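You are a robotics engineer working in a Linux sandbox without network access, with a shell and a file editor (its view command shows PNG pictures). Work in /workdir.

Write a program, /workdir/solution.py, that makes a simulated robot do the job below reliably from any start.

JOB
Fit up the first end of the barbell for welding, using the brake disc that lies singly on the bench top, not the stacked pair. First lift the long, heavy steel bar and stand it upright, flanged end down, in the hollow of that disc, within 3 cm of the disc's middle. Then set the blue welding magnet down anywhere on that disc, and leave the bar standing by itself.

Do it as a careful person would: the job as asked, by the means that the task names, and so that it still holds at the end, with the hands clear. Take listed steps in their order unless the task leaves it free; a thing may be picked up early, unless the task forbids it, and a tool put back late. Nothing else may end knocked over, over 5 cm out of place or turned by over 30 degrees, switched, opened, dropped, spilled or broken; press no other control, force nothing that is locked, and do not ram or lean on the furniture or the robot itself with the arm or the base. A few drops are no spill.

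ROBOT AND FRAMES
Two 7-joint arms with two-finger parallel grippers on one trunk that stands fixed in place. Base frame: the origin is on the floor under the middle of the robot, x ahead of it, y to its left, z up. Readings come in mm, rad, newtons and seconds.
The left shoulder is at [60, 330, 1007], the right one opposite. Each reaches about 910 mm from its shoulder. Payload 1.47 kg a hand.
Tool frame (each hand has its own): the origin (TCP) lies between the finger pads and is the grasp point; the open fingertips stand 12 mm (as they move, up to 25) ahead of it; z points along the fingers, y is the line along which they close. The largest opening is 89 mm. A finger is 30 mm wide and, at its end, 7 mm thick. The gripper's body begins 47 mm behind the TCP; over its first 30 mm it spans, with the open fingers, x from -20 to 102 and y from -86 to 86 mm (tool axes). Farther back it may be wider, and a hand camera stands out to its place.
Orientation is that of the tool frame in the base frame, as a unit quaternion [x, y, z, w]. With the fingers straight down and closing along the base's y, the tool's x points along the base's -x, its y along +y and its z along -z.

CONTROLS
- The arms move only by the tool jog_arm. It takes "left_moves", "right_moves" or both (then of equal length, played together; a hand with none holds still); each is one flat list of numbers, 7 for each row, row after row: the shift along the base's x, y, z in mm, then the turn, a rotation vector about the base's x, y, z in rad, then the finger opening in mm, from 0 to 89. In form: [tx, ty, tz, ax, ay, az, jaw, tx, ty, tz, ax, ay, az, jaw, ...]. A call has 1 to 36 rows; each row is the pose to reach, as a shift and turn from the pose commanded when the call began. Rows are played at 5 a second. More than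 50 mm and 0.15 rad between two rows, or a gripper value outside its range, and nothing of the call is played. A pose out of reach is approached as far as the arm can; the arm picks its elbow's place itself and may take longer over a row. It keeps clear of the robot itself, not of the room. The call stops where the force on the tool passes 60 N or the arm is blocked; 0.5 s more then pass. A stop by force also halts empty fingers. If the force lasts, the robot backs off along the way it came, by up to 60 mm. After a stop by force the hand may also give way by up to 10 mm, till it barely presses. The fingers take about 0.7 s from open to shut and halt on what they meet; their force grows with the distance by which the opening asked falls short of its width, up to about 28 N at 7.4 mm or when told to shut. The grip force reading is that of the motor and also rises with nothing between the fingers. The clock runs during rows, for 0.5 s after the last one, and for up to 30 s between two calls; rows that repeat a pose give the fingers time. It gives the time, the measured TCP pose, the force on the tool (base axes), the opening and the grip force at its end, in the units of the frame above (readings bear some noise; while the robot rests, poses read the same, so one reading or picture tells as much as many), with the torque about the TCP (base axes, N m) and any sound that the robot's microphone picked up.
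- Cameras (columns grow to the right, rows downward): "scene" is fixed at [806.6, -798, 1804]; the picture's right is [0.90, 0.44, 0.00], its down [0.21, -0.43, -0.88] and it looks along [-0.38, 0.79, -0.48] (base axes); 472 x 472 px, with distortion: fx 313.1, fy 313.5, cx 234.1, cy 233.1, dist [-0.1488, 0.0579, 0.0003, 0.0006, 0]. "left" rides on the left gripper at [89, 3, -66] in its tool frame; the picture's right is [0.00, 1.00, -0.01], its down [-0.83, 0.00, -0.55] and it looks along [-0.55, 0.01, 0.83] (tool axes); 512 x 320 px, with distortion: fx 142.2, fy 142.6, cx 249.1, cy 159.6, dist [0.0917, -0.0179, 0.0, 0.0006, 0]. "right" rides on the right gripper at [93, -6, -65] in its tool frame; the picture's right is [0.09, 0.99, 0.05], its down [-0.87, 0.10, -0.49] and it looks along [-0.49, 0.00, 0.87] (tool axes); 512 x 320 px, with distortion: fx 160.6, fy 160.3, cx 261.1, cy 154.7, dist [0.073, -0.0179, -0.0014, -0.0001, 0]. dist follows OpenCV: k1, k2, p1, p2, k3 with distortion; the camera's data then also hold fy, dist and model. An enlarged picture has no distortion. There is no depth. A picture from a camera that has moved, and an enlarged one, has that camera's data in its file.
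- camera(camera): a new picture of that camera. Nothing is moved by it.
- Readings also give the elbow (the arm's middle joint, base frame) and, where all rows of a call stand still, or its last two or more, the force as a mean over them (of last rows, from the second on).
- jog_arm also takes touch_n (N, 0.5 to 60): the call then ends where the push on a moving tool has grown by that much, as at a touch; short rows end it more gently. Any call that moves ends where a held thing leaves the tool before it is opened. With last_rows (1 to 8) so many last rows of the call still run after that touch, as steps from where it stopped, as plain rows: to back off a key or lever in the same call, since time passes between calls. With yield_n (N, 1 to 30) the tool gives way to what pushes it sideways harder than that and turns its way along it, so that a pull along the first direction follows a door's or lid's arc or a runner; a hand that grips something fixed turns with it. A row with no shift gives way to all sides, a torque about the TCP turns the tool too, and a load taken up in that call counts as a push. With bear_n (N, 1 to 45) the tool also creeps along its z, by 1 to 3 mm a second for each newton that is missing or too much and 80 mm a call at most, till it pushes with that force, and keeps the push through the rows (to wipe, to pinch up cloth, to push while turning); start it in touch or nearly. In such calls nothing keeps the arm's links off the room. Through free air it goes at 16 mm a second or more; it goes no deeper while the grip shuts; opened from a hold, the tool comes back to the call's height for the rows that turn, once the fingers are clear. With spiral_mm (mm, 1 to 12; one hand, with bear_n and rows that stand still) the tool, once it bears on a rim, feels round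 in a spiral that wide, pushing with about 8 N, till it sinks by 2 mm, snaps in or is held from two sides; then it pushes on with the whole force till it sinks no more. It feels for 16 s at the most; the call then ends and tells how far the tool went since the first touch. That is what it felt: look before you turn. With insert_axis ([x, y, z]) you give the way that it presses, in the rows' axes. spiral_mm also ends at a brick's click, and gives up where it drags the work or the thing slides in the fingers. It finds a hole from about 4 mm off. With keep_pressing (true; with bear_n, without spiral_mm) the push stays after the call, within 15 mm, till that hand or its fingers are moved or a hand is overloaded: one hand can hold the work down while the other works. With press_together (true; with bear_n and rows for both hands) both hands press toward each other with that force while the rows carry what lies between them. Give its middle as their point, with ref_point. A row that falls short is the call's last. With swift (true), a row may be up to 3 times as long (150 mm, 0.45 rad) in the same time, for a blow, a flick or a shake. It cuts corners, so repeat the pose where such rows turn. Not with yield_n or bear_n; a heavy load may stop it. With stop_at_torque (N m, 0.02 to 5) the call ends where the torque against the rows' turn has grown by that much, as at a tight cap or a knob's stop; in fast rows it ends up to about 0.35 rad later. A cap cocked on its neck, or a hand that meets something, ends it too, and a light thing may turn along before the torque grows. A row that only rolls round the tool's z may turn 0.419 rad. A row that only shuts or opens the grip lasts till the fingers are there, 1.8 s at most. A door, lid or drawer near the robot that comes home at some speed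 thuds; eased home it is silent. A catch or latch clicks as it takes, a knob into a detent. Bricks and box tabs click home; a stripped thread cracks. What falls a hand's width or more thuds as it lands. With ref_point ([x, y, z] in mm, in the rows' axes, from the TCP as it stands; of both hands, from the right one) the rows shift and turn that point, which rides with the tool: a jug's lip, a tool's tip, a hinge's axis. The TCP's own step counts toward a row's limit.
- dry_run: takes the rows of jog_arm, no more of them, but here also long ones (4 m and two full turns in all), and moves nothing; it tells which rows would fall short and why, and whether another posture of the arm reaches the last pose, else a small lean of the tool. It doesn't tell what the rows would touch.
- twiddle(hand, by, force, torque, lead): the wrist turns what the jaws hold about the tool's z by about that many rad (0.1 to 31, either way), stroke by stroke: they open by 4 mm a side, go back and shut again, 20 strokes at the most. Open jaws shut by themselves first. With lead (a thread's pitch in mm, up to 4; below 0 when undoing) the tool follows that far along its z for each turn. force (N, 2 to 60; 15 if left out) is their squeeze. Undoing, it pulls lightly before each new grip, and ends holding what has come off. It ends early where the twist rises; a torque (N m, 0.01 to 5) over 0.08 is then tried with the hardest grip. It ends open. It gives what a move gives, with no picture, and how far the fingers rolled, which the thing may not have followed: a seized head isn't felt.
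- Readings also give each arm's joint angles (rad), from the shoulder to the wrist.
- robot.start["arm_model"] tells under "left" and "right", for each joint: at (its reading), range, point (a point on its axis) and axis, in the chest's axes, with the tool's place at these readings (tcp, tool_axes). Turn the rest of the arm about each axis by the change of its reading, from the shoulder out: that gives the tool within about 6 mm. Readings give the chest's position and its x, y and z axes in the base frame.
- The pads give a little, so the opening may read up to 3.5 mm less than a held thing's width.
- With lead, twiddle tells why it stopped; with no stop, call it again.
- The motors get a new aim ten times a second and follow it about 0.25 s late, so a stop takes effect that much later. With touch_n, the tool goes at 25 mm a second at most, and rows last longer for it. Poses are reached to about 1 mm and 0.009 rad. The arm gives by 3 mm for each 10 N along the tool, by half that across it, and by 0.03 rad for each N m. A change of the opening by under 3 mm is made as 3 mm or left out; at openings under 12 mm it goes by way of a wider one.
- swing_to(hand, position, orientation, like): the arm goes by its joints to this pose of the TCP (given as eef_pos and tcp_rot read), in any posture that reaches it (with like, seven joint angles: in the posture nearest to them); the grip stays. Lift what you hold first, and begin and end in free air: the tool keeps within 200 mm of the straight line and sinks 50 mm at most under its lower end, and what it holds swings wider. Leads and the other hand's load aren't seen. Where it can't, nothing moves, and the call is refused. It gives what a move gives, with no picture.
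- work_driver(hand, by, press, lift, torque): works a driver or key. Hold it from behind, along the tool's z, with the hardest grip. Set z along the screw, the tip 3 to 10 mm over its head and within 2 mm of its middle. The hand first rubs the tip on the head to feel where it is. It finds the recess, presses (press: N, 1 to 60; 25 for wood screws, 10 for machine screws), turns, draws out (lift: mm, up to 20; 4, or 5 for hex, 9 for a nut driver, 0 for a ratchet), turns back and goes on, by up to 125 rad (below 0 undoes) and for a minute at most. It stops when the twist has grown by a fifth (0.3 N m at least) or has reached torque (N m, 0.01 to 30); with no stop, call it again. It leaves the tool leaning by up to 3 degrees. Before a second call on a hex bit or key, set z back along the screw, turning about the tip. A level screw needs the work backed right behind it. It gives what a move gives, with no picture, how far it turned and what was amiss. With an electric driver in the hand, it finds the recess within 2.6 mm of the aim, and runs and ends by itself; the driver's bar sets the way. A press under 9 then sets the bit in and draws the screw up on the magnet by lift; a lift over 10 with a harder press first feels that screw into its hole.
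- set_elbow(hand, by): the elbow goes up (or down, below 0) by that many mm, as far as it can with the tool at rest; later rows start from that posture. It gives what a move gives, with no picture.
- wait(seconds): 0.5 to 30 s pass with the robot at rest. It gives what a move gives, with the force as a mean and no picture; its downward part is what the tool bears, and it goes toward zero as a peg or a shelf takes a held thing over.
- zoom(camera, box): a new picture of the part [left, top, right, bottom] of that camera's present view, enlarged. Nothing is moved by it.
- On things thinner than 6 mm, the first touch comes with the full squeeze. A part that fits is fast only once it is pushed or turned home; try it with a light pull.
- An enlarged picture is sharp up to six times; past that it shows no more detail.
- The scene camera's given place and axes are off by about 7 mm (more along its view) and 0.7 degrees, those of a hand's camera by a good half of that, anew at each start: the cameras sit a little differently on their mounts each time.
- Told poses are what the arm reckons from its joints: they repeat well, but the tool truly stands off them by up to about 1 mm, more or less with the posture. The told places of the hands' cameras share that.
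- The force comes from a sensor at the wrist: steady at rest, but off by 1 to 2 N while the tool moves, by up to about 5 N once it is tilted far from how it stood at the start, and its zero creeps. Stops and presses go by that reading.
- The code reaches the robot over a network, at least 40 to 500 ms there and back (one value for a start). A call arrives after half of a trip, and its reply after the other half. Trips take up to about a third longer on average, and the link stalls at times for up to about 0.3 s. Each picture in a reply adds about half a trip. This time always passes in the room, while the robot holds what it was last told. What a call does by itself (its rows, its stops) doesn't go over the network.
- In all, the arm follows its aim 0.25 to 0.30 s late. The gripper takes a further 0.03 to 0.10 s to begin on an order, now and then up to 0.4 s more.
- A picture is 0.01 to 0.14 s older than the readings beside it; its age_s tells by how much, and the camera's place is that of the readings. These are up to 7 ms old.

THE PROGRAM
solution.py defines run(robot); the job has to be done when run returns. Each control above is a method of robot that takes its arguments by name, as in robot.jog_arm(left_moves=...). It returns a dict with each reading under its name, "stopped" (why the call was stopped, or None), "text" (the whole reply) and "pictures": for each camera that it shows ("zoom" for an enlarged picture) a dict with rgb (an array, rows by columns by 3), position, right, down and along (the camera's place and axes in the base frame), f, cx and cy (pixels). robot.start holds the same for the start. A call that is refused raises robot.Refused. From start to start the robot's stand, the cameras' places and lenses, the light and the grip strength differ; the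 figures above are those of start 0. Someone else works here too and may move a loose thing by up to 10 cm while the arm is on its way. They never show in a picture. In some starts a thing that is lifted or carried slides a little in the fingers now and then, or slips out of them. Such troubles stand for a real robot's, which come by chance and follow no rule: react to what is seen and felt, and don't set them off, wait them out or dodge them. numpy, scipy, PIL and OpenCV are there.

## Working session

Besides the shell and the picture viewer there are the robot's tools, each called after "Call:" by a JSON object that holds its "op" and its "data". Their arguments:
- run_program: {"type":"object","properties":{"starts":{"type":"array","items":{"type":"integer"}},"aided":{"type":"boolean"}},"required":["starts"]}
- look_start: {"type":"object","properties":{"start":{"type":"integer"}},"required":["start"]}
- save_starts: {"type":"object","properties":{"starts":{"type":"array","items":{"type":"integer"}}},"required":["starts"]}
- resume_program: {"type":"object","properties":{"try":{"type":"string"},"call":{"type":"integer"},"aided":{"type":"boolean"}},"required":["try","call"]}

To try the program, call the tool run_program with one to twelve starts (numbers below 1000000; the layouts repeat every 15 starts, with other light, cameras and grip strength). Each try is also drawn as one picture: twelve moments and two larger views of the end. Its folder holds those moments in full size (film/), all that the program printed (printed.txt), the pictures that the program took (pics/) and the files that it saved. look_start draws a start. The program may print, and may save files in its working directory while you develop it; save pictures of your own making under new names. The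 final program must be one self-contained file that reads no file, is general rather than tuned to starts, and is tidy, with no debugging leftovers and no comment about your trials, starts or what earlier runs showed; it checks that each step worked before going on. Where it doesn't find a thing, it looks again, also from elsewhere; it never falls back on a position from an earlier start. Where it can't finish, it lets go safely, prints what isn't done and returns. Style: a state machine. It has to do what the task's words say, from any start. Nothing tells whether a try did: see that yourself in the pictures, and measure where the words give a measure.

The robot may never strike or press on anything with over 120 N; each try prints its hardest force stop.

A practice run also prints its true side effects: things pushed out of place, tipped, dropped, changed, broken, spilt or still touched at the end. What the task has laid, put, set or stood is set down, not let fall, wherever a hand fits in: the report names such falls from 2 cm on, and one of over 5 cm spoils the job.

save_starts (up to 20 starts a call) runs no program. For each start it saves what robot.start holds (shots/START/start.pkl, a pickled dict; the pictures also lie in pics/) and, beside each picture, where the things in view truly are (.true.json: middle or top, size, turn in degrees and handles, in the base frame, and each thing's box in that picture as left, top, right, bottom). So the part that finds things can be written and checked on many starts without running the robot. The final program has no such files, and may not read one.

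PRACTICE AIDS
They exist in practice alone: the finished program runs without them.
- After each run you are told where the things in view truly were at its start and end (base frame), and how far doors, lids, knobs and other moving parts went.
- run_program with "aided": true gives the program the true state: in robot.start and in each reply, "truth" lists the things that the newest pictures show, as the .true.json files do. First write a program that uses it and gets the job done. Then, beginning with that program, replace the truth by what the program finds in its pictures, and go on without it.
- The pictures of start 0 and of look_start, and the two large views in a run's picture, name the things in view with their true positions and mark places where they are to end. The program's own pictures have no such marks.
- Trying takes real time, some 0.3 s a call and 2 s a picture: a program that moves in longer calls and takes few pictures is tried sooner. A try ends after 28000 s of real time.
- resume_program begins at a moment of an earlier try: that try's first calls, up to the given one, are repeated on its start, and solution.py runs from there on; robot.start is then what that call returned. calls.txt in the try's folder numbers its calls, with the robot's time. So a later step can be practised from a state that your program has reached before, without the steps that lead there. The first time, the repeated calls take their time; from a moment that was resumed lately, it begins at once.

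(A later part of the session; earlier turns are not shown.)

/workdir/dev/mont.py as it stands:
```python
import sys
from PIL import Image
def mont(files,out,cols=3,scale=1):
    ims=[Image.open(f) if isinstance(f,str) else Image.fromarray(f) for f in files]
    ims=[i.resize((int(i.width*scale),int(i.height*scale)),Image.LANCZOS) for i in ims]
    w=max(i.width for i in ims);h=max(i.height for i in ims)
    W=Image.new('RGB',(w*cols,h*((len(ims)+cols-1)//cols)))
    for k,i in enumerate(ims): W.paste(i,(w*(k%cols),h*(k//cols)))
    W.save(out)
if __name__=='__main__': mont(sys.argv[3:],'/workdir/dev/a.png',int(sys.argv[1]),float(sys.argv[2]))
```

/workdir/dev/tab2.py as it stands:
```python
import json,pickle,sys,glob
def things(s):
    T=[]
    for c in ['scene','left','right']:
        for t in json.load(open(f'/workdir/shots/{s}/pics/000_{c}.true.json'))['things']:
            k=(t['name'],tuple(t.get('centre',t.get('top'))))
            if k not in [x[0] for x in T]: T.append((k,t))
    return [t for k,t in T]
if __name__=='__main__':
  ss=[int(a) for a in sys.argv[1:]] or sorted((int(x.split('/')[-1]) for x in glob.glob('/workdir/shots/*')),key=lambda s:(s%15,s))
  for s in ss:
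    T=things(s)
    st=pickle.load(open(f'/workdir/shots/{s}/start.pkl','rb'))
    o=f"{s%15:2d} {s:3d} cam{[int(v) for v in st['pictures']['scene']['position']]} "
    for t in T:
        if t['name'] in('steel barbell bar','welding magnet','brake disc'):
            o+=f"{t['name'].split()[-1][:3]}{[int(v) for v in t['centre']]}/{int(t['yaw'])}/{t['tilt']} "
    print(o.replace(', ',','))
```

```bash
cd /workdir; cat dev/src/30_things.py
```

```text
# ------------------------------------------------------------------ things

class Thing:
    """A thing at one place: a vector of parameters, a prior on it and the sightings of it.

    A kind of thing can `spot` itself in a view near a guess, which gives the parameters that
    explain that view alone; `marks` are the points that stand for such a sighting, and `misfit`
    tells in mm how far the rays to them pass from the thing with other parameters.
    """

    def __init__(self, guess, doubt):
        self.state = np.array(guess, float)
        self.prior, self.doubt = self.state.copy(), np.array(doubt, float)
        self.spread = self.doubt.copy()
        self.sightings = []

    @property
    def place(self):
        return self.state[:3].copy()

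    def uncertainty(self):
        return np.hypot(*self.spread[:2])

    def renewed(self, guess=None, doubt=None):
        """The same thing at another place."""
        fresh = self.state.copy()
        doubt = np.array(self.MOVED if doubt is None else doubt, float)
        if guess is not None:
            fresh = np.where(doubt > 0, guess, fresh)
        return type(self)(fresh, np.where(doubt > 0, doubt, self.spread))

    def sighting(self, view, state, marks):
        blur = np.hypot(self.NOISE[0], self.NOISE[1] * np.array([view.pixel_size(mark) for mark in marks]))
        return Sighting(view, state, view.local(marks), blur)


class Sighting:
    def __init__(self, view, state, local, blur):
        self.view, self.state, self.local, self.blur = view, state, local, blur

    def residuals(self, thing, state):
        origin, axes = self.view.pose()
        return (thing.misfit(state, origin, self.local @ axes.T).T / self.blur).ravel()


def cut_plane(origin, rays, point, normal=UP):
    return origin + rays * (((point - origin) @ normal) / (rays @ normal))[..., None]


class Magnet(Thing):
    """State: middle of the top face (x, y, z), bearing of the tip, width from the back to the tip."""

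    OUTLINE = np.array([[-0.5, -0.76], [-0.12, -0.76], [0.5, -0.13], [0.5, 0.13], [-0.12, 0.76], [-0.5, 0.76]])
    AREA, CENTROID, THICKNESS = 1.13, -0.085, 0.205     # in units of the width
    UNKNOWN = [200, 200, 200, 3, 8]
    MOVED = [200, 200, 0, 3, 0]
    NOISE = (1.5, 0.8)

    @property
    def bottom(self):
        return self.state[2] - self.THICKNESS * self.state[4]

    @classmethod
    def corners(cls, state):
        along, across = heading(state[3]), heading(state[3] + np.pi / 2)
        return state[:3] + state[4] * cls.OUTLINE @ np.array([along, across])

    def misfit(self, state, origin, rays):
        return (cut_plane(origin, rays, state[:3]) - self.corners(state))[:, :2]

    @staticmethod
    def blue_rays(view):
        """Rays to the middles of the blue patches of a view."""
        _, _, stats, middles = cv2.connectedComponentsWithStats((view.blueness > 0.24).astype(np.uint8))
        rays = view.rays(middles[1:][stats[1:, cv2.CC_STAT_AREA] >= 20])
        return rays[rays[:, 2] < -0.15]

    def spot(self, view, reach=140):
        places = cut_plane(view.origin, self.blue_rays(view), self.place)
        fits = [self._fit(view, place) for place in places if span(place - self.place) < reach]
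        error, state = min(fits, key=lambda fit: fit[0], default=(1, None))
        return self.sighting(view, state, self.corners(state)) if error < 0.075 else None

    def _fit(self, view, place):
        """Share of the blue patch at that place that the best outline leaves unexplained, and its state."""
        width, step = self.state[4], 2.0
        grid = level_grid(place, 1.25 * width, step).reshape(-1, 3)
        blue, blueness = view.sample(view.blue, grid), view.sample(view.blueness, grid)
        core = (blueness > 0.24) & (span(grid - place) < 0.5 * width)
        if core.sum() < 150:
            return 1, None
        seen = np.isfinite(blue)
        mask = np.minimum(blue / np.percentile(blue[core], 30), 1.3 * blueness / np.median(blueness[core]))
        grid, mask = grid[seen], np.clip(1.4 * mask[seen] - 0.2, 0, 1)
        softness = 1.5 + 1.5 * view.pixel_size(place)

        def state_of(p):
            return np.array([p[0], p[1], place[2], p[2], p[3]])

        def difference(p):
            corners = self.corners(state_of(p))
            inward = np.cross(UP, np.roll(corners, -1, axis=0) - corners)
            inward /= np.linalg.norm(inward, axis=1, keepdims=True)
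            depth = (grid @ inward.T - (corners * inward).sum(axis=1)).min(axis=1)
            return np.clip(0.5 + depth / softness, 0, 1) - mask

        middle = mask @ grid / mask.sum()
        starts = [np.array([*(middle - self.CENTROID * width * heading(yaw))[:2], yaw, width])
                  for yaw in np.linspace(-np.pi, np.pi, 24, endpoint=False)]
        best = optimize.least_squares(difference, min(starts, key=lambda p: (difference(p) ** 2).sum()),
                                      x_scale=[1, 1, 0.02, 1], max_nfev=25)
        state = state_of(best.x)
        if not 0.75 < state[4] / width < 1.3 or view.shows(self.corners(state)).sum() < 5:
            return 1, None
        return 2 * best.cost * step ** 2 / (self.AREA * state[4] ** 2), state


class Disc(Thing):
    """State: middle of the upper rim (x, y, z), radius, lean of the axis toward x and y."""

    HOLLOW, FLOOR, BORE = 0.575, 0.485, 0.262       # radii, in units of the disc's
    UNKNOWN = [200, 200, 60, 30, 0.002, 0.002]
    MOVED = [200, 200, 0, 0, 0, 0]
    NOISE = (2.0, 1.0)

    @property
    def radius(self):
        return self.state[3]

    @staticmethod
    def frame(state):
        return turn([-state[5], state[4], 0])

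    @classmethod
    def circle(cls, state, share=1.0, count=4, depth=0.0):
        ring = heading(np.arange(count) * 2 * np.pi / count) * state[3]
        return state[:3] + (np.multiply.outer(share, ring) - depth * UP) @ cls.frame(state).T

    def misfit(self, state, origin, rays):
        hits = cut_plane(origin, rays, state[:3], self.frame(state)[:, 2])
        return np.linalg.norm(hits - state[:3], axis=1) - state[3]

    @staticmethod
    def evidence(view, grid, radii):
        """For each radius and grid point, how well edges run round it where a disc has its rims."""
        step = np.linalg.norm(grid[1, 0] - grid[0, 0])
        shade = ndimage.gaussian_filter(view.sample(view.shade, grid), 0.7, truncate=2)
        slope = np.gradient(shade, axis=0) + 1j * np.gradient(shade, axis=1)
        slope = np.nan_to_num(slope) / step
        field = slope ** 2 / (np.abs(slope) ** 2 + 0.008 ** 2)
        maps = []
        for radius in radii:
            offsets = level_grid(np.zeros(3), radius + 10, step)
            distance = span(offsets)
            outer = np.exp(-0.5 * ((distance - radius) / 3) ** 2)
            inner = np.exp(-0.5 * ((distance - 0.63 * radius) / 5) ** 2)
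            kernel = (outer / outer.sum() + inner / inner.sum()) / 2
            kernel = kernel * np.exp(-2j * np.arctan2(offsets[..., 1], offsets[..., 0]))
            maps.append(signal.fftconvolve(field, kernel, mode="same").real)
        return np.array(maps)

    def spot(self, view, reach=140):
        grid = self.place + level_grid(np.zeros(3), reach + 1.2 * self.radius, 2.5) @ self.frame(self.state).T
        slack = 0.02 + min(0.1, 2 * self.spread[3] / self.radius)
        radii = self.radius * np.linspace(1 - slack, 1 + slack, 1 + 2 * round(slack / 0.02))
        score = self.evidence(view, grid, radii) * (span(grid - self.place) < reach)
        size, *cell = np.unravel_index(score.argmax(), score.shape)
        state = np.array([*grid[tuple(cell)], radii[size], *self.state[4:]])
        seen = view.shows(self.circle(state, np.array([0.63, 1.0]), 36)).mean()
        if seen < 0.6 or score.max() < 0.5 * seen:
            return None
        state = self._fit_rim(view, state)
        return self.sighting(view, state, self.circle(state))

    def _fit_rim(self, view, state):
        reach = 4 + view.pixel_size(state[:3])
        offsets = np.linspace(-reach, reach, 25)
        points = self.circle(state, 1 + offsets / state[3], 90)
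        edge = np.abs(np.gradient(ndimage.gaussian_filter(view.sample(view.shade, points), (1.5, 1)), axis=0))
        seen = np.isfinite(edge).all(axis=0)
        edge = np.nan_to_num(edge) * np.exp(-0.5 * (offsets / reach) ** 2)[:, None]
        frame = self.frame(state)
        rim = ((points[edge.argmax(axis=0), np.arange(90)][seen] - state[:3]) @ frame)[:, :2]
        x, y, radius = optimize.least_squares(lambda p: np.linalg.norm(rim - p[:2], axis=1) - p[2],
                                              [0, 0, state[3]], loss="cauchy").x
        return np.array([*(state[:3] + frame @ [x, y, 0]), radius, *state[4:]])

    def hollowness(self, view, depth):
        """How much brighter the floor of the hollow is than its wall; NaN if they don't show."""
        floor = view.sample(view.shade, self.circle(self.state, np.array([0.08, 0.2]), 16, depth))
        wall = view.sample(view.shade, self.circle(self.state, self.HOLLOW, 32))
        return np.median(floor) - np.median(wall)


class Bar(Thing):
    """State: a point of the axis (x, y and a fixed z), radius, lean toward x and y."""

    UNKNOWN = [200, 200, 1e-3, 2, 0.002, 0.002]
    MOVED = [200, 200, 0, 0, 0, 0]
    LEANING = [200, 200, 0, 0, 0.05, 0.05]
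    NOISE = (0.9, 0.6)

    @property
    def radius(self):
        return self.state[3]

    @property
    def lean(self):
        return np.array([*self.state[4:], 0])

    def axis_at(self, z, state=None):
        state = self.state if state is None else state
        return state[:3] + np.multiply.outer(z - state[2], [*state[4:], 1])

    def misfit(self, state, origin, rays):
        normals = np.cross([*state[4:], 1], rays)
        normals /= np.linalg.norm(normals, axis=1, keepdims=True)
        return normals @ (origin - state[:3]) - np.array([-1, -1, 1, 1]) * state[3]

    @staticmethod
    def darkness(view, points, radius):
        """0 to 1 for each point: is it in a dark upright stripe of that radius? NaN if hidden."""
        side = np.cross(UP, points - view.origin)
        side *= radius / (np.linalg.norm(side, axis=-1, keepdims=True) + 1e-9)
        a, b, c, d = view.sample(view.shade, points + np.multiply.outer([-1.5, -0.55, 0.55, 1.5], side))
        return np.clip(np.minimum(a - b, d - c) / 0.3, 0, 1)

    @classmethod
    def evidence(cls, view, grid, heights, radius, lean=0 * UP):
        """For each grid point, the number of heights that speak for a bar through it, less those against."""
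        points = grid[..., None, :] + np.outer(heights - grid[0, 0, 2], UP + lean)
        return np.nansum(cls.darkness(view, points, radius) - 0.4, axis=-1)

    def spot(self, view, ends, reach=140):
        heights = np.linspace(ends[0] + 60, ends[1] - 40, 30)
        grid = level_grid(self.place, reach, 3.0)
        away = span(grid - self.place)
        score = self.evidence(view, grid, heights, self.radius, self.lean) * (1 - 0.25 * np.minimum(away / 40, 1))
        score -= away / 1000
        state = np.array([*grid[np.unravel_index(score.argmax(), score.shape)], *self.state[3:]])

        distance = span(state[:3] - view.origin)
        elevations = np.linspace(*np.arctan2(heights[[0, -1]] - view.origin[2], distance), 160)
        axis = self.axis_at(view.origin[2] + distance * np.tan(elevations), state)
        dark = self.darkness(view, axis, self.radius)
        if score.max() < 1.2 or np.isfinite(dark).sum() < 25 or np.nanmean(dark) < 0.5:
            return None
        return self._fit_edges(view, state, axis[np.isfinite(dark)])

    def _fit_edges(self, view, state, axis):
        side = heading(bearing(state[:3] - view.origin) + np.pi / 2)
        offsets = np.linspace(-0.4, 2.4, 113) * self.radius
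        ends = axis[[0, -1]]
        share = (axis[:, 2] - ends[0, 2]) / (ends[1, 2] - ends[0, 2])
        blend = np.column_stack([1 - share, share])
        pixel = np.array([view.pixel_size(point) for point in axis])
        edges = []
        for sign in (-1, 1):
            grey = view.sample(view.grey, axis[:, None] + sign * np.outer(offsets, side))
            grey = ndimage.gaussian_filter1d(grey, 1.5, axis=1)
            rise = np.nan_to_num(np.gradient(grey, axis=1) / (np.nanmean(grey, axis=1, keepdims=True) + 12))
            rise = np.maximum(rise, 0)
            rise /= rise.max(axis=1, keepdims=True) + 0.02
            lines = np.array(list(itertools.product(range(16, 97, 2), repeat=2)))
            columns = np.rint(lines @ blend.T).astype(int)
            line = offsets[columns[rise[np.arange(len(axis)), columns].sum(axis=1).argmax()]]
            rise *= np.abs(offsets - line[:, None]) < (1 + pixel)[:, None]
            found, weight = offsets[rise.argmax(axis=1)], rise.max(axis=1) / (0.5 + pixel)
            edges.append(sign * np.linalg.lstsq(blend * weight[:, None], found * weight, rcond=None)[0])
        if np.abs((edges[1] - edges[0]) / (2 * self.radius) - 1).max() > 0.45:
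            return None
        return self.sighting(view, state, np.vstack([ends + np.outer(edge, side) for edge in edges]))
```

```bash
cd /workdir; cat dev/src/40_world.py; cat dev/lib.py dev/t_start.py
```

```text
# ------------------------------------------------------------------ the world as seen

class World:
    """Where the things are and how the cameras sit on their mounts, fitted to all sightings together."""

    MOUNT_DOUBT = {"left": [3, 3, 4, 0.006, 0.006, 0.006], "right": [3, 3, 4, 0.006, 0.006, 0.006],
                   "scene": [6, 6, 9, 0.011, 0.011, 0.011]}
    SURPRISE = 14       # growth of the fit's cost from which a sighting contradicts the earlier ones

    def __init__(self):
        self.mounts = {camera: np.zeros(6) for camera in self.MOUNT_DOUBT}
        self.magnet = self.disc = self.bar = None
        self.former = []            # things at places that they have left; they still calibrate the cameras
        self.gauge = None           # the magnet as first found, which gives the height of the bench
        self.bar_length = 800.0
        self.cost = 0.0

    @property
    def bench(self):
        return self.gauge.bottom

    def adjust(self, *extra):
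        """Fit things and mounts; the growth of the cost since the last fit."""
        things = [thing for thing in (self.magnet, self.disc, self.bar, *self.former, *extra) if thing]
        cuts = np.cumsum([6] * len(self.mounts) + [len(thing.state) for thing in things])[:-1]
        prior = np.concatenate([np.zeros(6 * len(self.mounts))] + [thing.prior for thing in things])
        doubt = np.concatenate([*self.MOUNT_DOUBT.values()] + [thing.doubt for thing in things])
        now = np.concatenate([*self.mounts.values()] + [thing.state for thing in things])

        def residuals(scaled):
            parts = np.split(prior + scaled * doubt, cuts)
            self.mounts.update(zip(self.MOUNT_DOUBT, parts))
            for thing, state in zip(things, parts[len(self.mounts):]):
                thing.state = state
            return np.concatenate([scaled] + [sighting.residuals(thing, thing.state)
                                              for thing in things for sighting in thing.sightings])

        fit = optimize.least_squares(residuals, (now - prior) / doubt, method="lm", ftol=1e-3)
        residuals(fit.x)
        spread = np.sqrt(np.diag(np.linalg.inv(fit.jac.T @ fit.jac))) * doubt
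        for thing, part in zip(things, np.split(spread, cuts)[len(self.mounts):]):
            thing.spread = part
        growth, self.cost = fit.cost - self.cost, fit.cost
        return growth

    def spot(self, thing, view, reach=140):
        if isinstance(thing, Bar):
            return thing.spot(view, (self.bench, self.bench + self.bar_length), reach)
        return thing.spot(view, reach)

    def observe(self, name, view, reach=140):
        """Look for a known thing in a new view: "seen" where it was, "moved", or None."""
        thing = getattr(self, name)
        sighting = self.spot(thing, view, reach)
        if sighting is None:
            return None
        thing.sightings.append(sighting)
        if self.adjust() < self.SURPRISE:
            return "seen"
        thing.sightings.pop()
        self.adjust()
        self.relocate(name, sighting.state).sightings.append(sighting)
        self.adjust()
        return "moved"

    def relocate(self, name, guess, doubt=None):
        old = getattr(self, name)
        if len(old.sightings) > 1:
            self.former.append(old)
        setattr(self, name, old.renewed(guess, doubt))
        self.adjust()
        return getattr(self, name)

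    def _confirm(self, thing, views, reach):
        """Gather sightings of a candidate; true if views from different places agree on it."""
        for _ in range(2):
            thing.sightings = [s for s in (self.spot(thing, view, reach) for view in views) if s]
            while len(thing.sightings) > 1:
                self.adjust(thing)
                costs = [(sighting.residuals(thing, thing.state) ** 2).sum() / 2 for sighting in thing.sightings]
                if max(costs) < self.SURPRISE / 2:
                    break
                thing.sightings.pop(int(np.argmax(costs)))
        self.adjust()
        return len(thing.sightings) > 1 and thing.uncertainty() < 20

    def find_magnet(self, views):
        rays = [(view.origin, ray) for view in views for ray in Magnet.blue_rays(view)]
        places = []
        for (a, u), (b, v) in itertools.combinations(rays, 2):
            if np.linalg.norm(a - b) > 100 and abs(u @ v) < 0.99:
                s, t = np.linalg.lstsq(np.column_stack([u, -v]), b - a, rcond=None)[0]
                place, gap = (a + s * u + b + t * v) / 2, np.linalg.norm(a + s * u - b - t * v)
                if gap < 10 + 0.02 * (s + t) and 600 < place[2] < 1200 and span(place) < 1100:
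                    places.append((gap, place))
        tried, found = [], []
        for _, place in sorted(places, key=lambda entry: entry[0]):
            if all(np.linalg.norm(place - other) > 50 for other in tried):
                tried.append(place)
                magnet = Magnet([*place, 0, 67], Magnet.UNKNOWN)
                first = next((s for s in (magnet.spot(view, 60) for view in views) if s), None)
                if first:
                    magnet = Magnet([*place, first.state[3], 67], Magnet.UNKNOWN)
                    if self._confirm(magnet, views, 60):
                        found.append(magnet)
        self.magnet = max(found, key=lambda magnet: len(magnet.sightings), default=None)
        self.gauge = self.gauge or self.magnet
        self.adjust()

    def _peaks(self, grid, maps, views, count):
        """The places that the views' evidence maps favour most, allowing for the cameras' errors."""
        step = grid[1, 0, 0] - grid[0, 0, 0]
        total = sum(ndimage.maximum_filter(values, 1 + 2 * round((24 if view.camera == "scene" else 10) / step))
                    for values, view in zip(maps, views))
        total = ndimage.gaussian_filter(total, 1.0)
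        for _ in range(count):
            place = grid[np.unravel_index(total.argmax(), total.shape)]
            total[span(grid - place) < 80] = -np.inf
            yield place

    def find_disc(self, views):
        """The disc that lies on the bench by itself with its hollow up."""
        grid = level_grid(np.array([500, 100, self.bench + 45]), 1000, 4.0)[110:-100]
        maps = [Disc.evidence(view, grid, np.arange(104, 150, 5)).max(axis=0) for view in views]
        for place in self._peaks(grid, maps, views, 4):
            disc = Disc([*place, 126, 0, 0], Disc.UNKNOWN)
            if self._confirm(disc, views, 45):
                height = disc.place[2] - self.bench
                hollowness = [disc.hollowness(sighting.view, 0.5 * height) for sighting in disc.sightings]
                if 0.2 < height / disc.radius < 0.48 and max(np.nan_to_num(hollowness)) > 0.25:
                    self.disc = disc
                    break
        self.adjust()

    def find_bar(self, views):
        grid = level_grid(np.array([500, 100, self.bench + 450]), 900, 6.0)[80:-70]
        heights = self.bench + np.linspace(50, 780, 18)
        maps = [Bar.evidence(view, grid, heights, 15) for view in views]
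        for place in self._peaks(grid, maps, views, 3):
            bar = Bar([*place, 15, 0, 0], Bar.UNKNOWN)
            if self._confirm(bar, views, 40):
                self.bar = bar
                break
        self.adjust()

    def find_all(self, views):
        """Search the views for what has not been found yet; the names of what is still missing."""
        if not self.magnet:
            self.find_magnet(views)
        if self.gauge and not self.bar:
            self.find_bar(views)
        if self.gauge and not self.disc:
            self.find_disc(views)
        return [name for name in ("bar", "disc", "magnet") if not getattr(self, name)]
import glob,pickle,sys,json,time
sys.path.insert(0,'/workdir/dev')
for _f in sorted(glob.glob('/workdir/dev/src/*.py')): exec(compile(open(_f).read(),_f,'exec'))
from mont import mont
from tab2 import things
np.set_printoptions(precision=1,suppress=True,linewidth=200)
ALL=sorted((int(x.split('/')[-1]) for x in glob.glob('/workdir/shots/*')),key=lambda s:(s%15,s))
def start(s): return pickle.load(open(f'/workdir/shots/{s}/start.pkl','rb'))
def arms_of(st): return {h:Arm(st['arm_model'][h],np.array(st['chest position'])) for h in HANDS}
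def zero_mounts(): return {c:np.zeros(6) for c in('left','right','scene')}
def start_views(s,mounts):
    st=start(s); A=arms_of(st)
    return [make_view(c,p,mounts,A,st) for c,p in st['pictures'].items()]
def run_views(d,mounts):
    s=int(d.rstrip('/').split('start')[-1]); A=arms_of(start(s if s in ALL else 0)); out=[]
    for f in sorted(glob.glob(d+'/p[0-9]*.pkl')):
        o=pickle.load(open(f,'rb')); v=make_view(o['cam'],o['pic'],mounts,A,o['last']); v.name=f.split('/')[-1][:-4].split('_',1)[1]; v.T=o.get('T'); v.rgb=o['pic']['rgb']; v.last=o['last']; out.append(v)
    return out
def truth(s):
    T={}
    ts=things(s); hub=[t for t in ts if t['name']=='rusty disc hub'][0]
    for t in ts:
        if t['name']=='brake disc' and np.hypot(*(np.array(t['centre'])-hub['top'])[:2])>50: continue
        T[t['name']]=t
    return conv(T)
def conv(T):
    m=T['welding magnet']; d=T['brake disc']; b=T['steel barbell bar']; W=m['size'][0]*0.754; y=np.radians(m['yaw']+45)
    return dict(magnet=np.r_[at_height(m['centre']+heading(y)*0.31*W,m['foot_top_z'][1]),y,W],disc=np.r_[d['centre'][:2],d['centre'][2]+d['size'][2]/2,d['size'][0]/2],bar=np.r_[b['centre'][:2],b['foot_top_z']])
import os; os.environ['OMP_NUM_THREADS']='1'; os.environ['OPENBLAS_NUM_THREADS']='1'
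import sys; sys.path.insert(0,'/workdir/dev')
from lib import *
def f(v): return ' '.join(f'{x:.0f}' for x in v)
def one(s):
    w=World(); V=start_views(s,w.mounts); T=truth(s); t=time.time()
    miss=w.find_all(V); o=f'{s%15:2d} {s:3d} {time.time()-t:.0f}s '
    c=lambda th:''.join(x.view.camera[0] for x in th.sightings)
    if w.magnet: o+=f"| mag {c(w.magnet)} {f((w.magnet.state-T['magnet'])*[1,1,1,57.3,1])} "
    if w.bar: o+=f"| bar {c(w.bar)} {f(w.bar.state[:2]-T['bar'][:2])} r{w.bar.radius:.1f} "
    if w.disc: o+=f"| disc {c(w.disc)} {f(w.disc.state[:4]-T['disc'])} "
    return o+(' MISSING '+str(miss) if miss else '')
if __name__=='__main__':
    from multiprocessing import Pool
    for o in Pool(2).imap(one,[int(a) for a in sys.argv[1:]] or ALL): print(o)
```

```bash
cd /workdir; cat dev/rig.py dev/e5.py dev/kin.py
```

```text
import numpy as np, pickle
from scipy.spatial.transform import Rotation as Rot
np.set_printoptions(precision=2,suppress=True,linewidth=200)
UP=np.array([0,0,1.])
LOG=open('log.txt','w')
def log(*a): print(*a,file=LOG,flush=True)
def heading(a): return np.array([np.cos(a),np.sin(a),0])
def azim(v): return np.arctan2(v[1],v[0])
def aim(az,pitch=0.):
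    "camera on top/far side; pitch down"
    z=heading(az)*np.cos(pitch)-UP*np.sin(pitch); x=heading(az)*np.sin(pitch)+UP*np.cos(pitch)
    return Rot.from_matrix(np.c_[x,np.cross(z,x),z])
class Rig:
    def __init__(s,robot):
        s.r=robot; s.last=robot.start; s.T={}; s.n=0; s.note(robot.start)
        s.cmd={h:s.pose(h) for h in('left','right')}; s.jaw={'left':89,'right':89}
        s.sh={h:np.array(robot.start['arm_model'][h]['point'][0])+robot.start['chest position'] for h in s.cmd}
    def note(s,o):
        for t in o.get('truth',[]):
            if t['name']=='brake disc' and 'rusty disc hub' in s.T and np.hypot(*(np.array(t['centre'])-s.T['rusty disc hub']['top'])[:2])>120: continue
            s.T[t['name']]=t
    def pose(s,h): return np.array(s.last[h+'_eef_pos']),Rot.from_quat(s.last[h+'_tcp_rot'])
    def show(s,hs,tag=''):
        l=s.last; s.note(l); b=s.T['steel barbell bar']
        extra=[x for x in l['text'].split('\n') if not x.startswith(('left_','right_','time','chest','left joints','right joints'))]
        now=dict(bar=(b['centre'],b['foot_top_z'][0],b['tilt']),mag=(s.T['welding magnet']['centre'],s.T['welding magnet']['yaw']),hub=s.T['rusty disc hub']['top'])
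        log(tag,l['time'],str({k:v for k,v in now.items() if v!=getattr(s,'was',{}).get(k)}).replace('.0','').replace(', ',' '),extra); s.was=now
        for h in hs:
            p,q=s.pose(h)
            f=lambda v,n=1:' '.join(f'{x:.{n}f}' for x in v)
            log('  ',h[0],f(p,0),'|e',f(p-s.cmd[h][0]),'|F',f(l[h+'_ft_force']),'|T',f(l[h+'_torque'],2),'|w',l[h+'_width'],'|q',f(l[h+'_joint angles']),'|el',f(l[h+'_elbow'],0))
    def move(s,goals,step=40,astep=0.13,n=None,hold=0,tag='',**k):
        D={h:(np.array(g[0])-s.cmd[h][0],np.zeros(3) if g[1] is None else (g[1]*s.cmd[h][1].inv()).as_rotvec()) for h,g in goals.items()}
        n=n or int(max(1,*[np.ceil(max(np.linalg.norm(d)/step,np.linalg.norm(a)/astep)) for d,a in D.values()]))
        n=min(n,36-hold)
        rows={h+'_moves':[float(v) for i in list(range(1,n+1))+[n]*hold for v in [*(d*i/n),*(a*i/n),s.jaw[h]]] for h,(d,a) in D.items()}
        s.last=s.r.jog_arm(**rows,**k)
        for h,(d,a) in D.items():
            s.cmd[h]=(s.cmd[h][0]+d,Rot.from_rotvec(a)*s.cmd[h][1])
        s.show(goals,tag)
        for h in D:
            if s.last['stopped'] or np.linalg.norm(s.pose(h)[0]-s.cmd[h][0])>10: s.cmd[h]=(s.pose(h)[0],s.pose(h)[1] if np.linalg.norm(D[h][1])>0.01 else s.cmd[h][1])
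    def shift(s,hs,d,**k): s.move({h:(s.cmd[h][0]+d,None) for h in hs},**k)
    def grip(s,hs,w,n=1):
        for h in hs: s.jaw[h]=w
        s.shift(hs,np.zeros(3),n=n,tag=f'grip{w}')
    def wait(s,hs,t=1): s.last=s.r.wait(seconds=t); s.show(hs,'wait')
    def pic(s,c,name,box=None):
        o=s.r.camera(camera=c) if box is None else s.r.zoom(camera=c,box=[int(b) for b in box])
        p=o['pictures'][c if box is None else 'zoom']; s.note(o); s.n+=1
        pickle.dump(dict(pic=p,cam=c,T=dict(s.T),last={k:v for k,v in s.last.items() if k!='pictures'}),open(f'p{s.n:02d}_{name}_{c}.pkl','wb'))
        return p
def rod(a,t):
    K=np.array([[0,-a[2],a[1]],[a[2],0,-a[0]],[-a[1],a[0],0]])
    return np.eye(3)+np.sin(t)*K+(1-np.cos(t))*K@K
class Arm:
    def __init__(s,start,h):
        m=start['arm_model'][h]; c=np.array(start['chest position'])
        s.at=np.array(m['at']); s.rng=np.array(m['range']); s.pt=np.array(m['point'])+c
        s.ax=np.array(m['axis']); s.ax/=np.linalg.norm(s.ax,axis=1)[:,None]
        s.tcp=np.array(m['tcp'])+c; s.R=Rot.from_matrix(np.array(m['tool_axes']).T).as_matrix()
    def fk(s,q):
        R=np.eye(3);t=np.zeros(3);P=[];A=[]
        for i in range(7):
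            p=R@s.pt[i]+t; a=R@s.ax[i]; P.append(p);A.append(a)
            Q=rod(a,q[i]-s.at[i]); R=Q@R; t=Q@(t-p)+p
        return R@s.tcp+t,R@s.R,np.array(P),np.array(A)
    def ik(s,p,Rm,q,it=100,m=0.03):
        q=np.array(q,float)
        for _ in range(it):
            t,R,P,A=s.fk(q)
            e=np.r_[(p-t)/300,Rot.from_matrix(Rm@R.T).as_rotvec()]
            if np.linalg.norm(e)<1e-3: return q,True
            J=np.r_[np.cross(A,t-P).T/300,A.T]
            d=J.T@np.linalg.solve(J@J.T+0.003*np.eye(6),e)
            d*=min(1,0.3/abs(d).max())
            q=np.clip(q+d,s.rng[:,0]+m,s.rng[:,1]-m)
        return q,False
def run(robot):
    r=Rig(robot); A=['left','right']
    bar=lambda:np.array(r.T['steel barbell bar']['centre'])*[1,1,0]
    hub=lambda:np.array(r.T['rusty disc hub']['top'])*[1,1,0]
    zb=r.T['steel barbell bar']['foot_top_z'][0]
    az={'left':azim((bar()+hub())/2-r.sh['left']),'right':azim(bar()-r.sh['right'])}
    dist=np.linalg.norm((bar()-r.sh['right'])[:2])
    B=A if dist<860 else ['left']
    if dist<860:
        zl=min(zb+450,1007+np.sqrt(880**2-dist**2)-80,1330); z={'right':zl,'left':max(zl+230,1430)}
    else: z={'left':1600}
    r.move({h:(r.sh[h]*[1,1,0]+heading(azim(r.cmd[h][0]-r.sh[h]))*200+UP*1350,None) for h in A},tag='retract')
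    for h in A: r.pic(h,'retract')
    o=robot.dry_run(left_moves=[0,0,100,0,-1.5,0,89, 0,0,340,0,-2,0,89, 0,0,380,0,-2,0,89, 0,0,420,0,-2,0,89]); log({k:v for k,v in o.items() if k!='truth'})
    m=robot.start['arm_model']
    sg={h:np.sign(m[h]['axis'][6][2]*m[h]['at'][6]) for h in A}
    r.move({h:(r.sh[h]*[1,1,0]+heading(0)*200+UP*1350,aim(sg[h]*1.4,np.pi/2)) for h in A},tag='yaw90')
    for h in A: r.pic(h,'yaw90')
    a=azim(hub()-r.sh['right']); dd=min(np.linalg.norm((hub()-r.sh['right'])[:2])-60,740)
    r.move({'left':(bar()-heading(az['left'])*160+UP*z['left'],aim(az['left'])),'right':(r.sh['right']*[1,1,0]+heading(a)*dd+UP*(zb+280),aim(a,1.0 if dd<700 else 0.5))},tag='look')
    for h in A: r.pic(h,'look')
    if 'right' in B:
        r.move({'right':(bar()-heading(az['right'])*160+UP*z['right'],aim(az['right']))},tag='standoff')
        r.pic('right','standoff')
    r.move({h:(bar()-heading(az[h])*70+UP*z[h],None) for h in B},tag='pre')
    for h in B: r.pic(h,'pre')
    r.move({h:(bar()+UP*z[h],None) for h in B},step=15,tag='in')
    for h in B: r.pic(h,'in')
    r.grip(B,40); r.grip(B,0); r.wait(B)
    r.shift(B,UP*20,step=4,tag='lift',hold=3)
    r.shift(B,UP*55,step=8,tag='lift',hold=3)
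    for h in ['right','scene']: r.pic(h,'lifted')
    d=hub()-bar()+[0,12,0]
    for i in range(3): r.shift(B,d/3,step=8,tag='carry',hold=3)
    for h in ['right','scene']: r.pic(h,'over')
    for i in range(3): r.wait(B,0.5)
    r.shift(B,-UP*50,step=5,tag='down',touch_n=6)
    if not r.last['stopped']: r.shift(B,-UP*30,step=1.5,tag='down',touch_n=5)
    r.shift(B,-UP*2,step=1,hold=3,tag='unload')
    r.grip(B,40); r.wait(B,1); r.wait(B,1)
    r.grip(B,89); r.wait(B,1)
    for h in B: r.pic(h,'open')
    r.move({h:(r.cmd[h][0]-heading(az[h])*110,None) for h in B},step=15,tag='out')
    if 'right' in B:
        r.move({'right':(hub()-heading(a)*170+UP*(zb+280),aim(a,0.5))},tag='inspect')
    for h in A+['scene']: r.pic(h,'out')
    r.move({h:(r.sh[h]*[1,1,0]+[280,0,1400],aim(0,0.4)) for h in A},tag='park')
    for h in A:
        arm=Arm(robot.start,h); q0=np.array(r.last[h+'_joint angles']); q1=np.array([0,-0.4,0,1.2,0,2.4,0])
        n=int(np.ceil(abs(q1-q0).max()/1.0))
        for i in range(1,n+1):
            q=q0+(q1-q0)*i/n; p,R,_,_=arm.fk(q)
            try:
                r.last=robot.swing_to(hand=h,position=list(map(float,p)),orientation=list(map(float,Rot.from_matrix(R).as_quat())),like=list(map(float,q)))
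                r.cmd[h]=(p,Rot.from_matrix(R)); r.show([h],'swing '+str(q))
            except robot.Refused as e: log('refused',e)
import numpy as np, pickle
from scipy.spatial.transform import Rotation as Rot
np.set_printoptions(precision=2,suppress=True,linewidth=160)
def rod(a,t):
    K=np.array([[0,-a[2],a[1]],[a[2],0,-a[0]],[-a[1],a[0],0]])
    return np.eye(3)+np.sin(t)*K+(1-np.cos(t))*K@K
class Arm:
    def __init__(s,start,h):
        m=start['arm_model'][h]; c=np.array(start['chest position'])
        s.at=np.array(m['at']); s.rng=np.array(m['range']); s.pt=np.array(m['point'])+c
        s.ax=np.array(m['axis']); s.ax/=np.linalg.norm(s.ax,axis=1)[:,None]
        s.tcp=np.array(m['tcp'])+c; s.R=Rot.from_matrix(np.array(m['tool_axes']).T).as_matrix()
    def fk(s,q):
        R=np.eye(3);t=np.zeros(3);P=[];A=[]
        for i in range(7):
            p=R@s.pt[i]+t; a=R@s.ax[i]; P.append(p);A.append(a)
            Q=rod(a,q[i]-s.at[i]); R=Q@R; t=Q@(t-p)+p
        return R@s.tcp+t,R@s.R,np.array(P),np.array(A)
    def ik(s,p,Rm,q,it=100,m=0.03):
        q=np.array(q,float)
        for _ in range(it):
            t,R,P,A=s.fk(q)
            e=np.r_[(p-t)/300,Rot.from_matrix(Rm@R.T).as_rotvec()]
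            if np.linalg.norm(e)<1e-3: return q,True
            J=np.r_[np.cross(A,t-P).T/300,A.T]
            d=J.T@np.linalg.solve(J@J.T+0.003*np.eye(6),e)
            d*=min(1,0.3/abs(d).max())
            q=np.clip(q+d,s.rng[:,0]+m,s.rng[:,1]-m)
        return q,False
if __name__=='__main__':
    st=pickle.load(open('/workdir/shots/0/start.pkl','rb'))
    a=Arm(st,'right')
    from scipy.optimize import minimize
    # farthest horizontal reach with tool y horizontal, for given pitch and height
    for pitch in [0,20,-20,35]:
      o=[]
      for z in [1050,1100,1200,1300,1400,1500,1600]:
        def f(q):
            t,R,_,_=a.fk(q)
            return -np.hypot(t[0]-60,t[1]+330)+0.2*(t[2]-z)**2+2e4*(R[2,1]**2+(R[2,2]-np.sin(np.radians(pitch)))**2)
        best=min((minimize(f,np.random.uniform(*a.rng.T),bounds=a.rng) for _ in range(4)),key=lambda r:r.fun)
        o.append((z,int(-best.fun)))
      print(pitch,o)
    L=Arm(st,'left')
    print(L.fk([1.864, -1.077, -0.654, 1.873, -1.866, 1.03, -2.236]))
```

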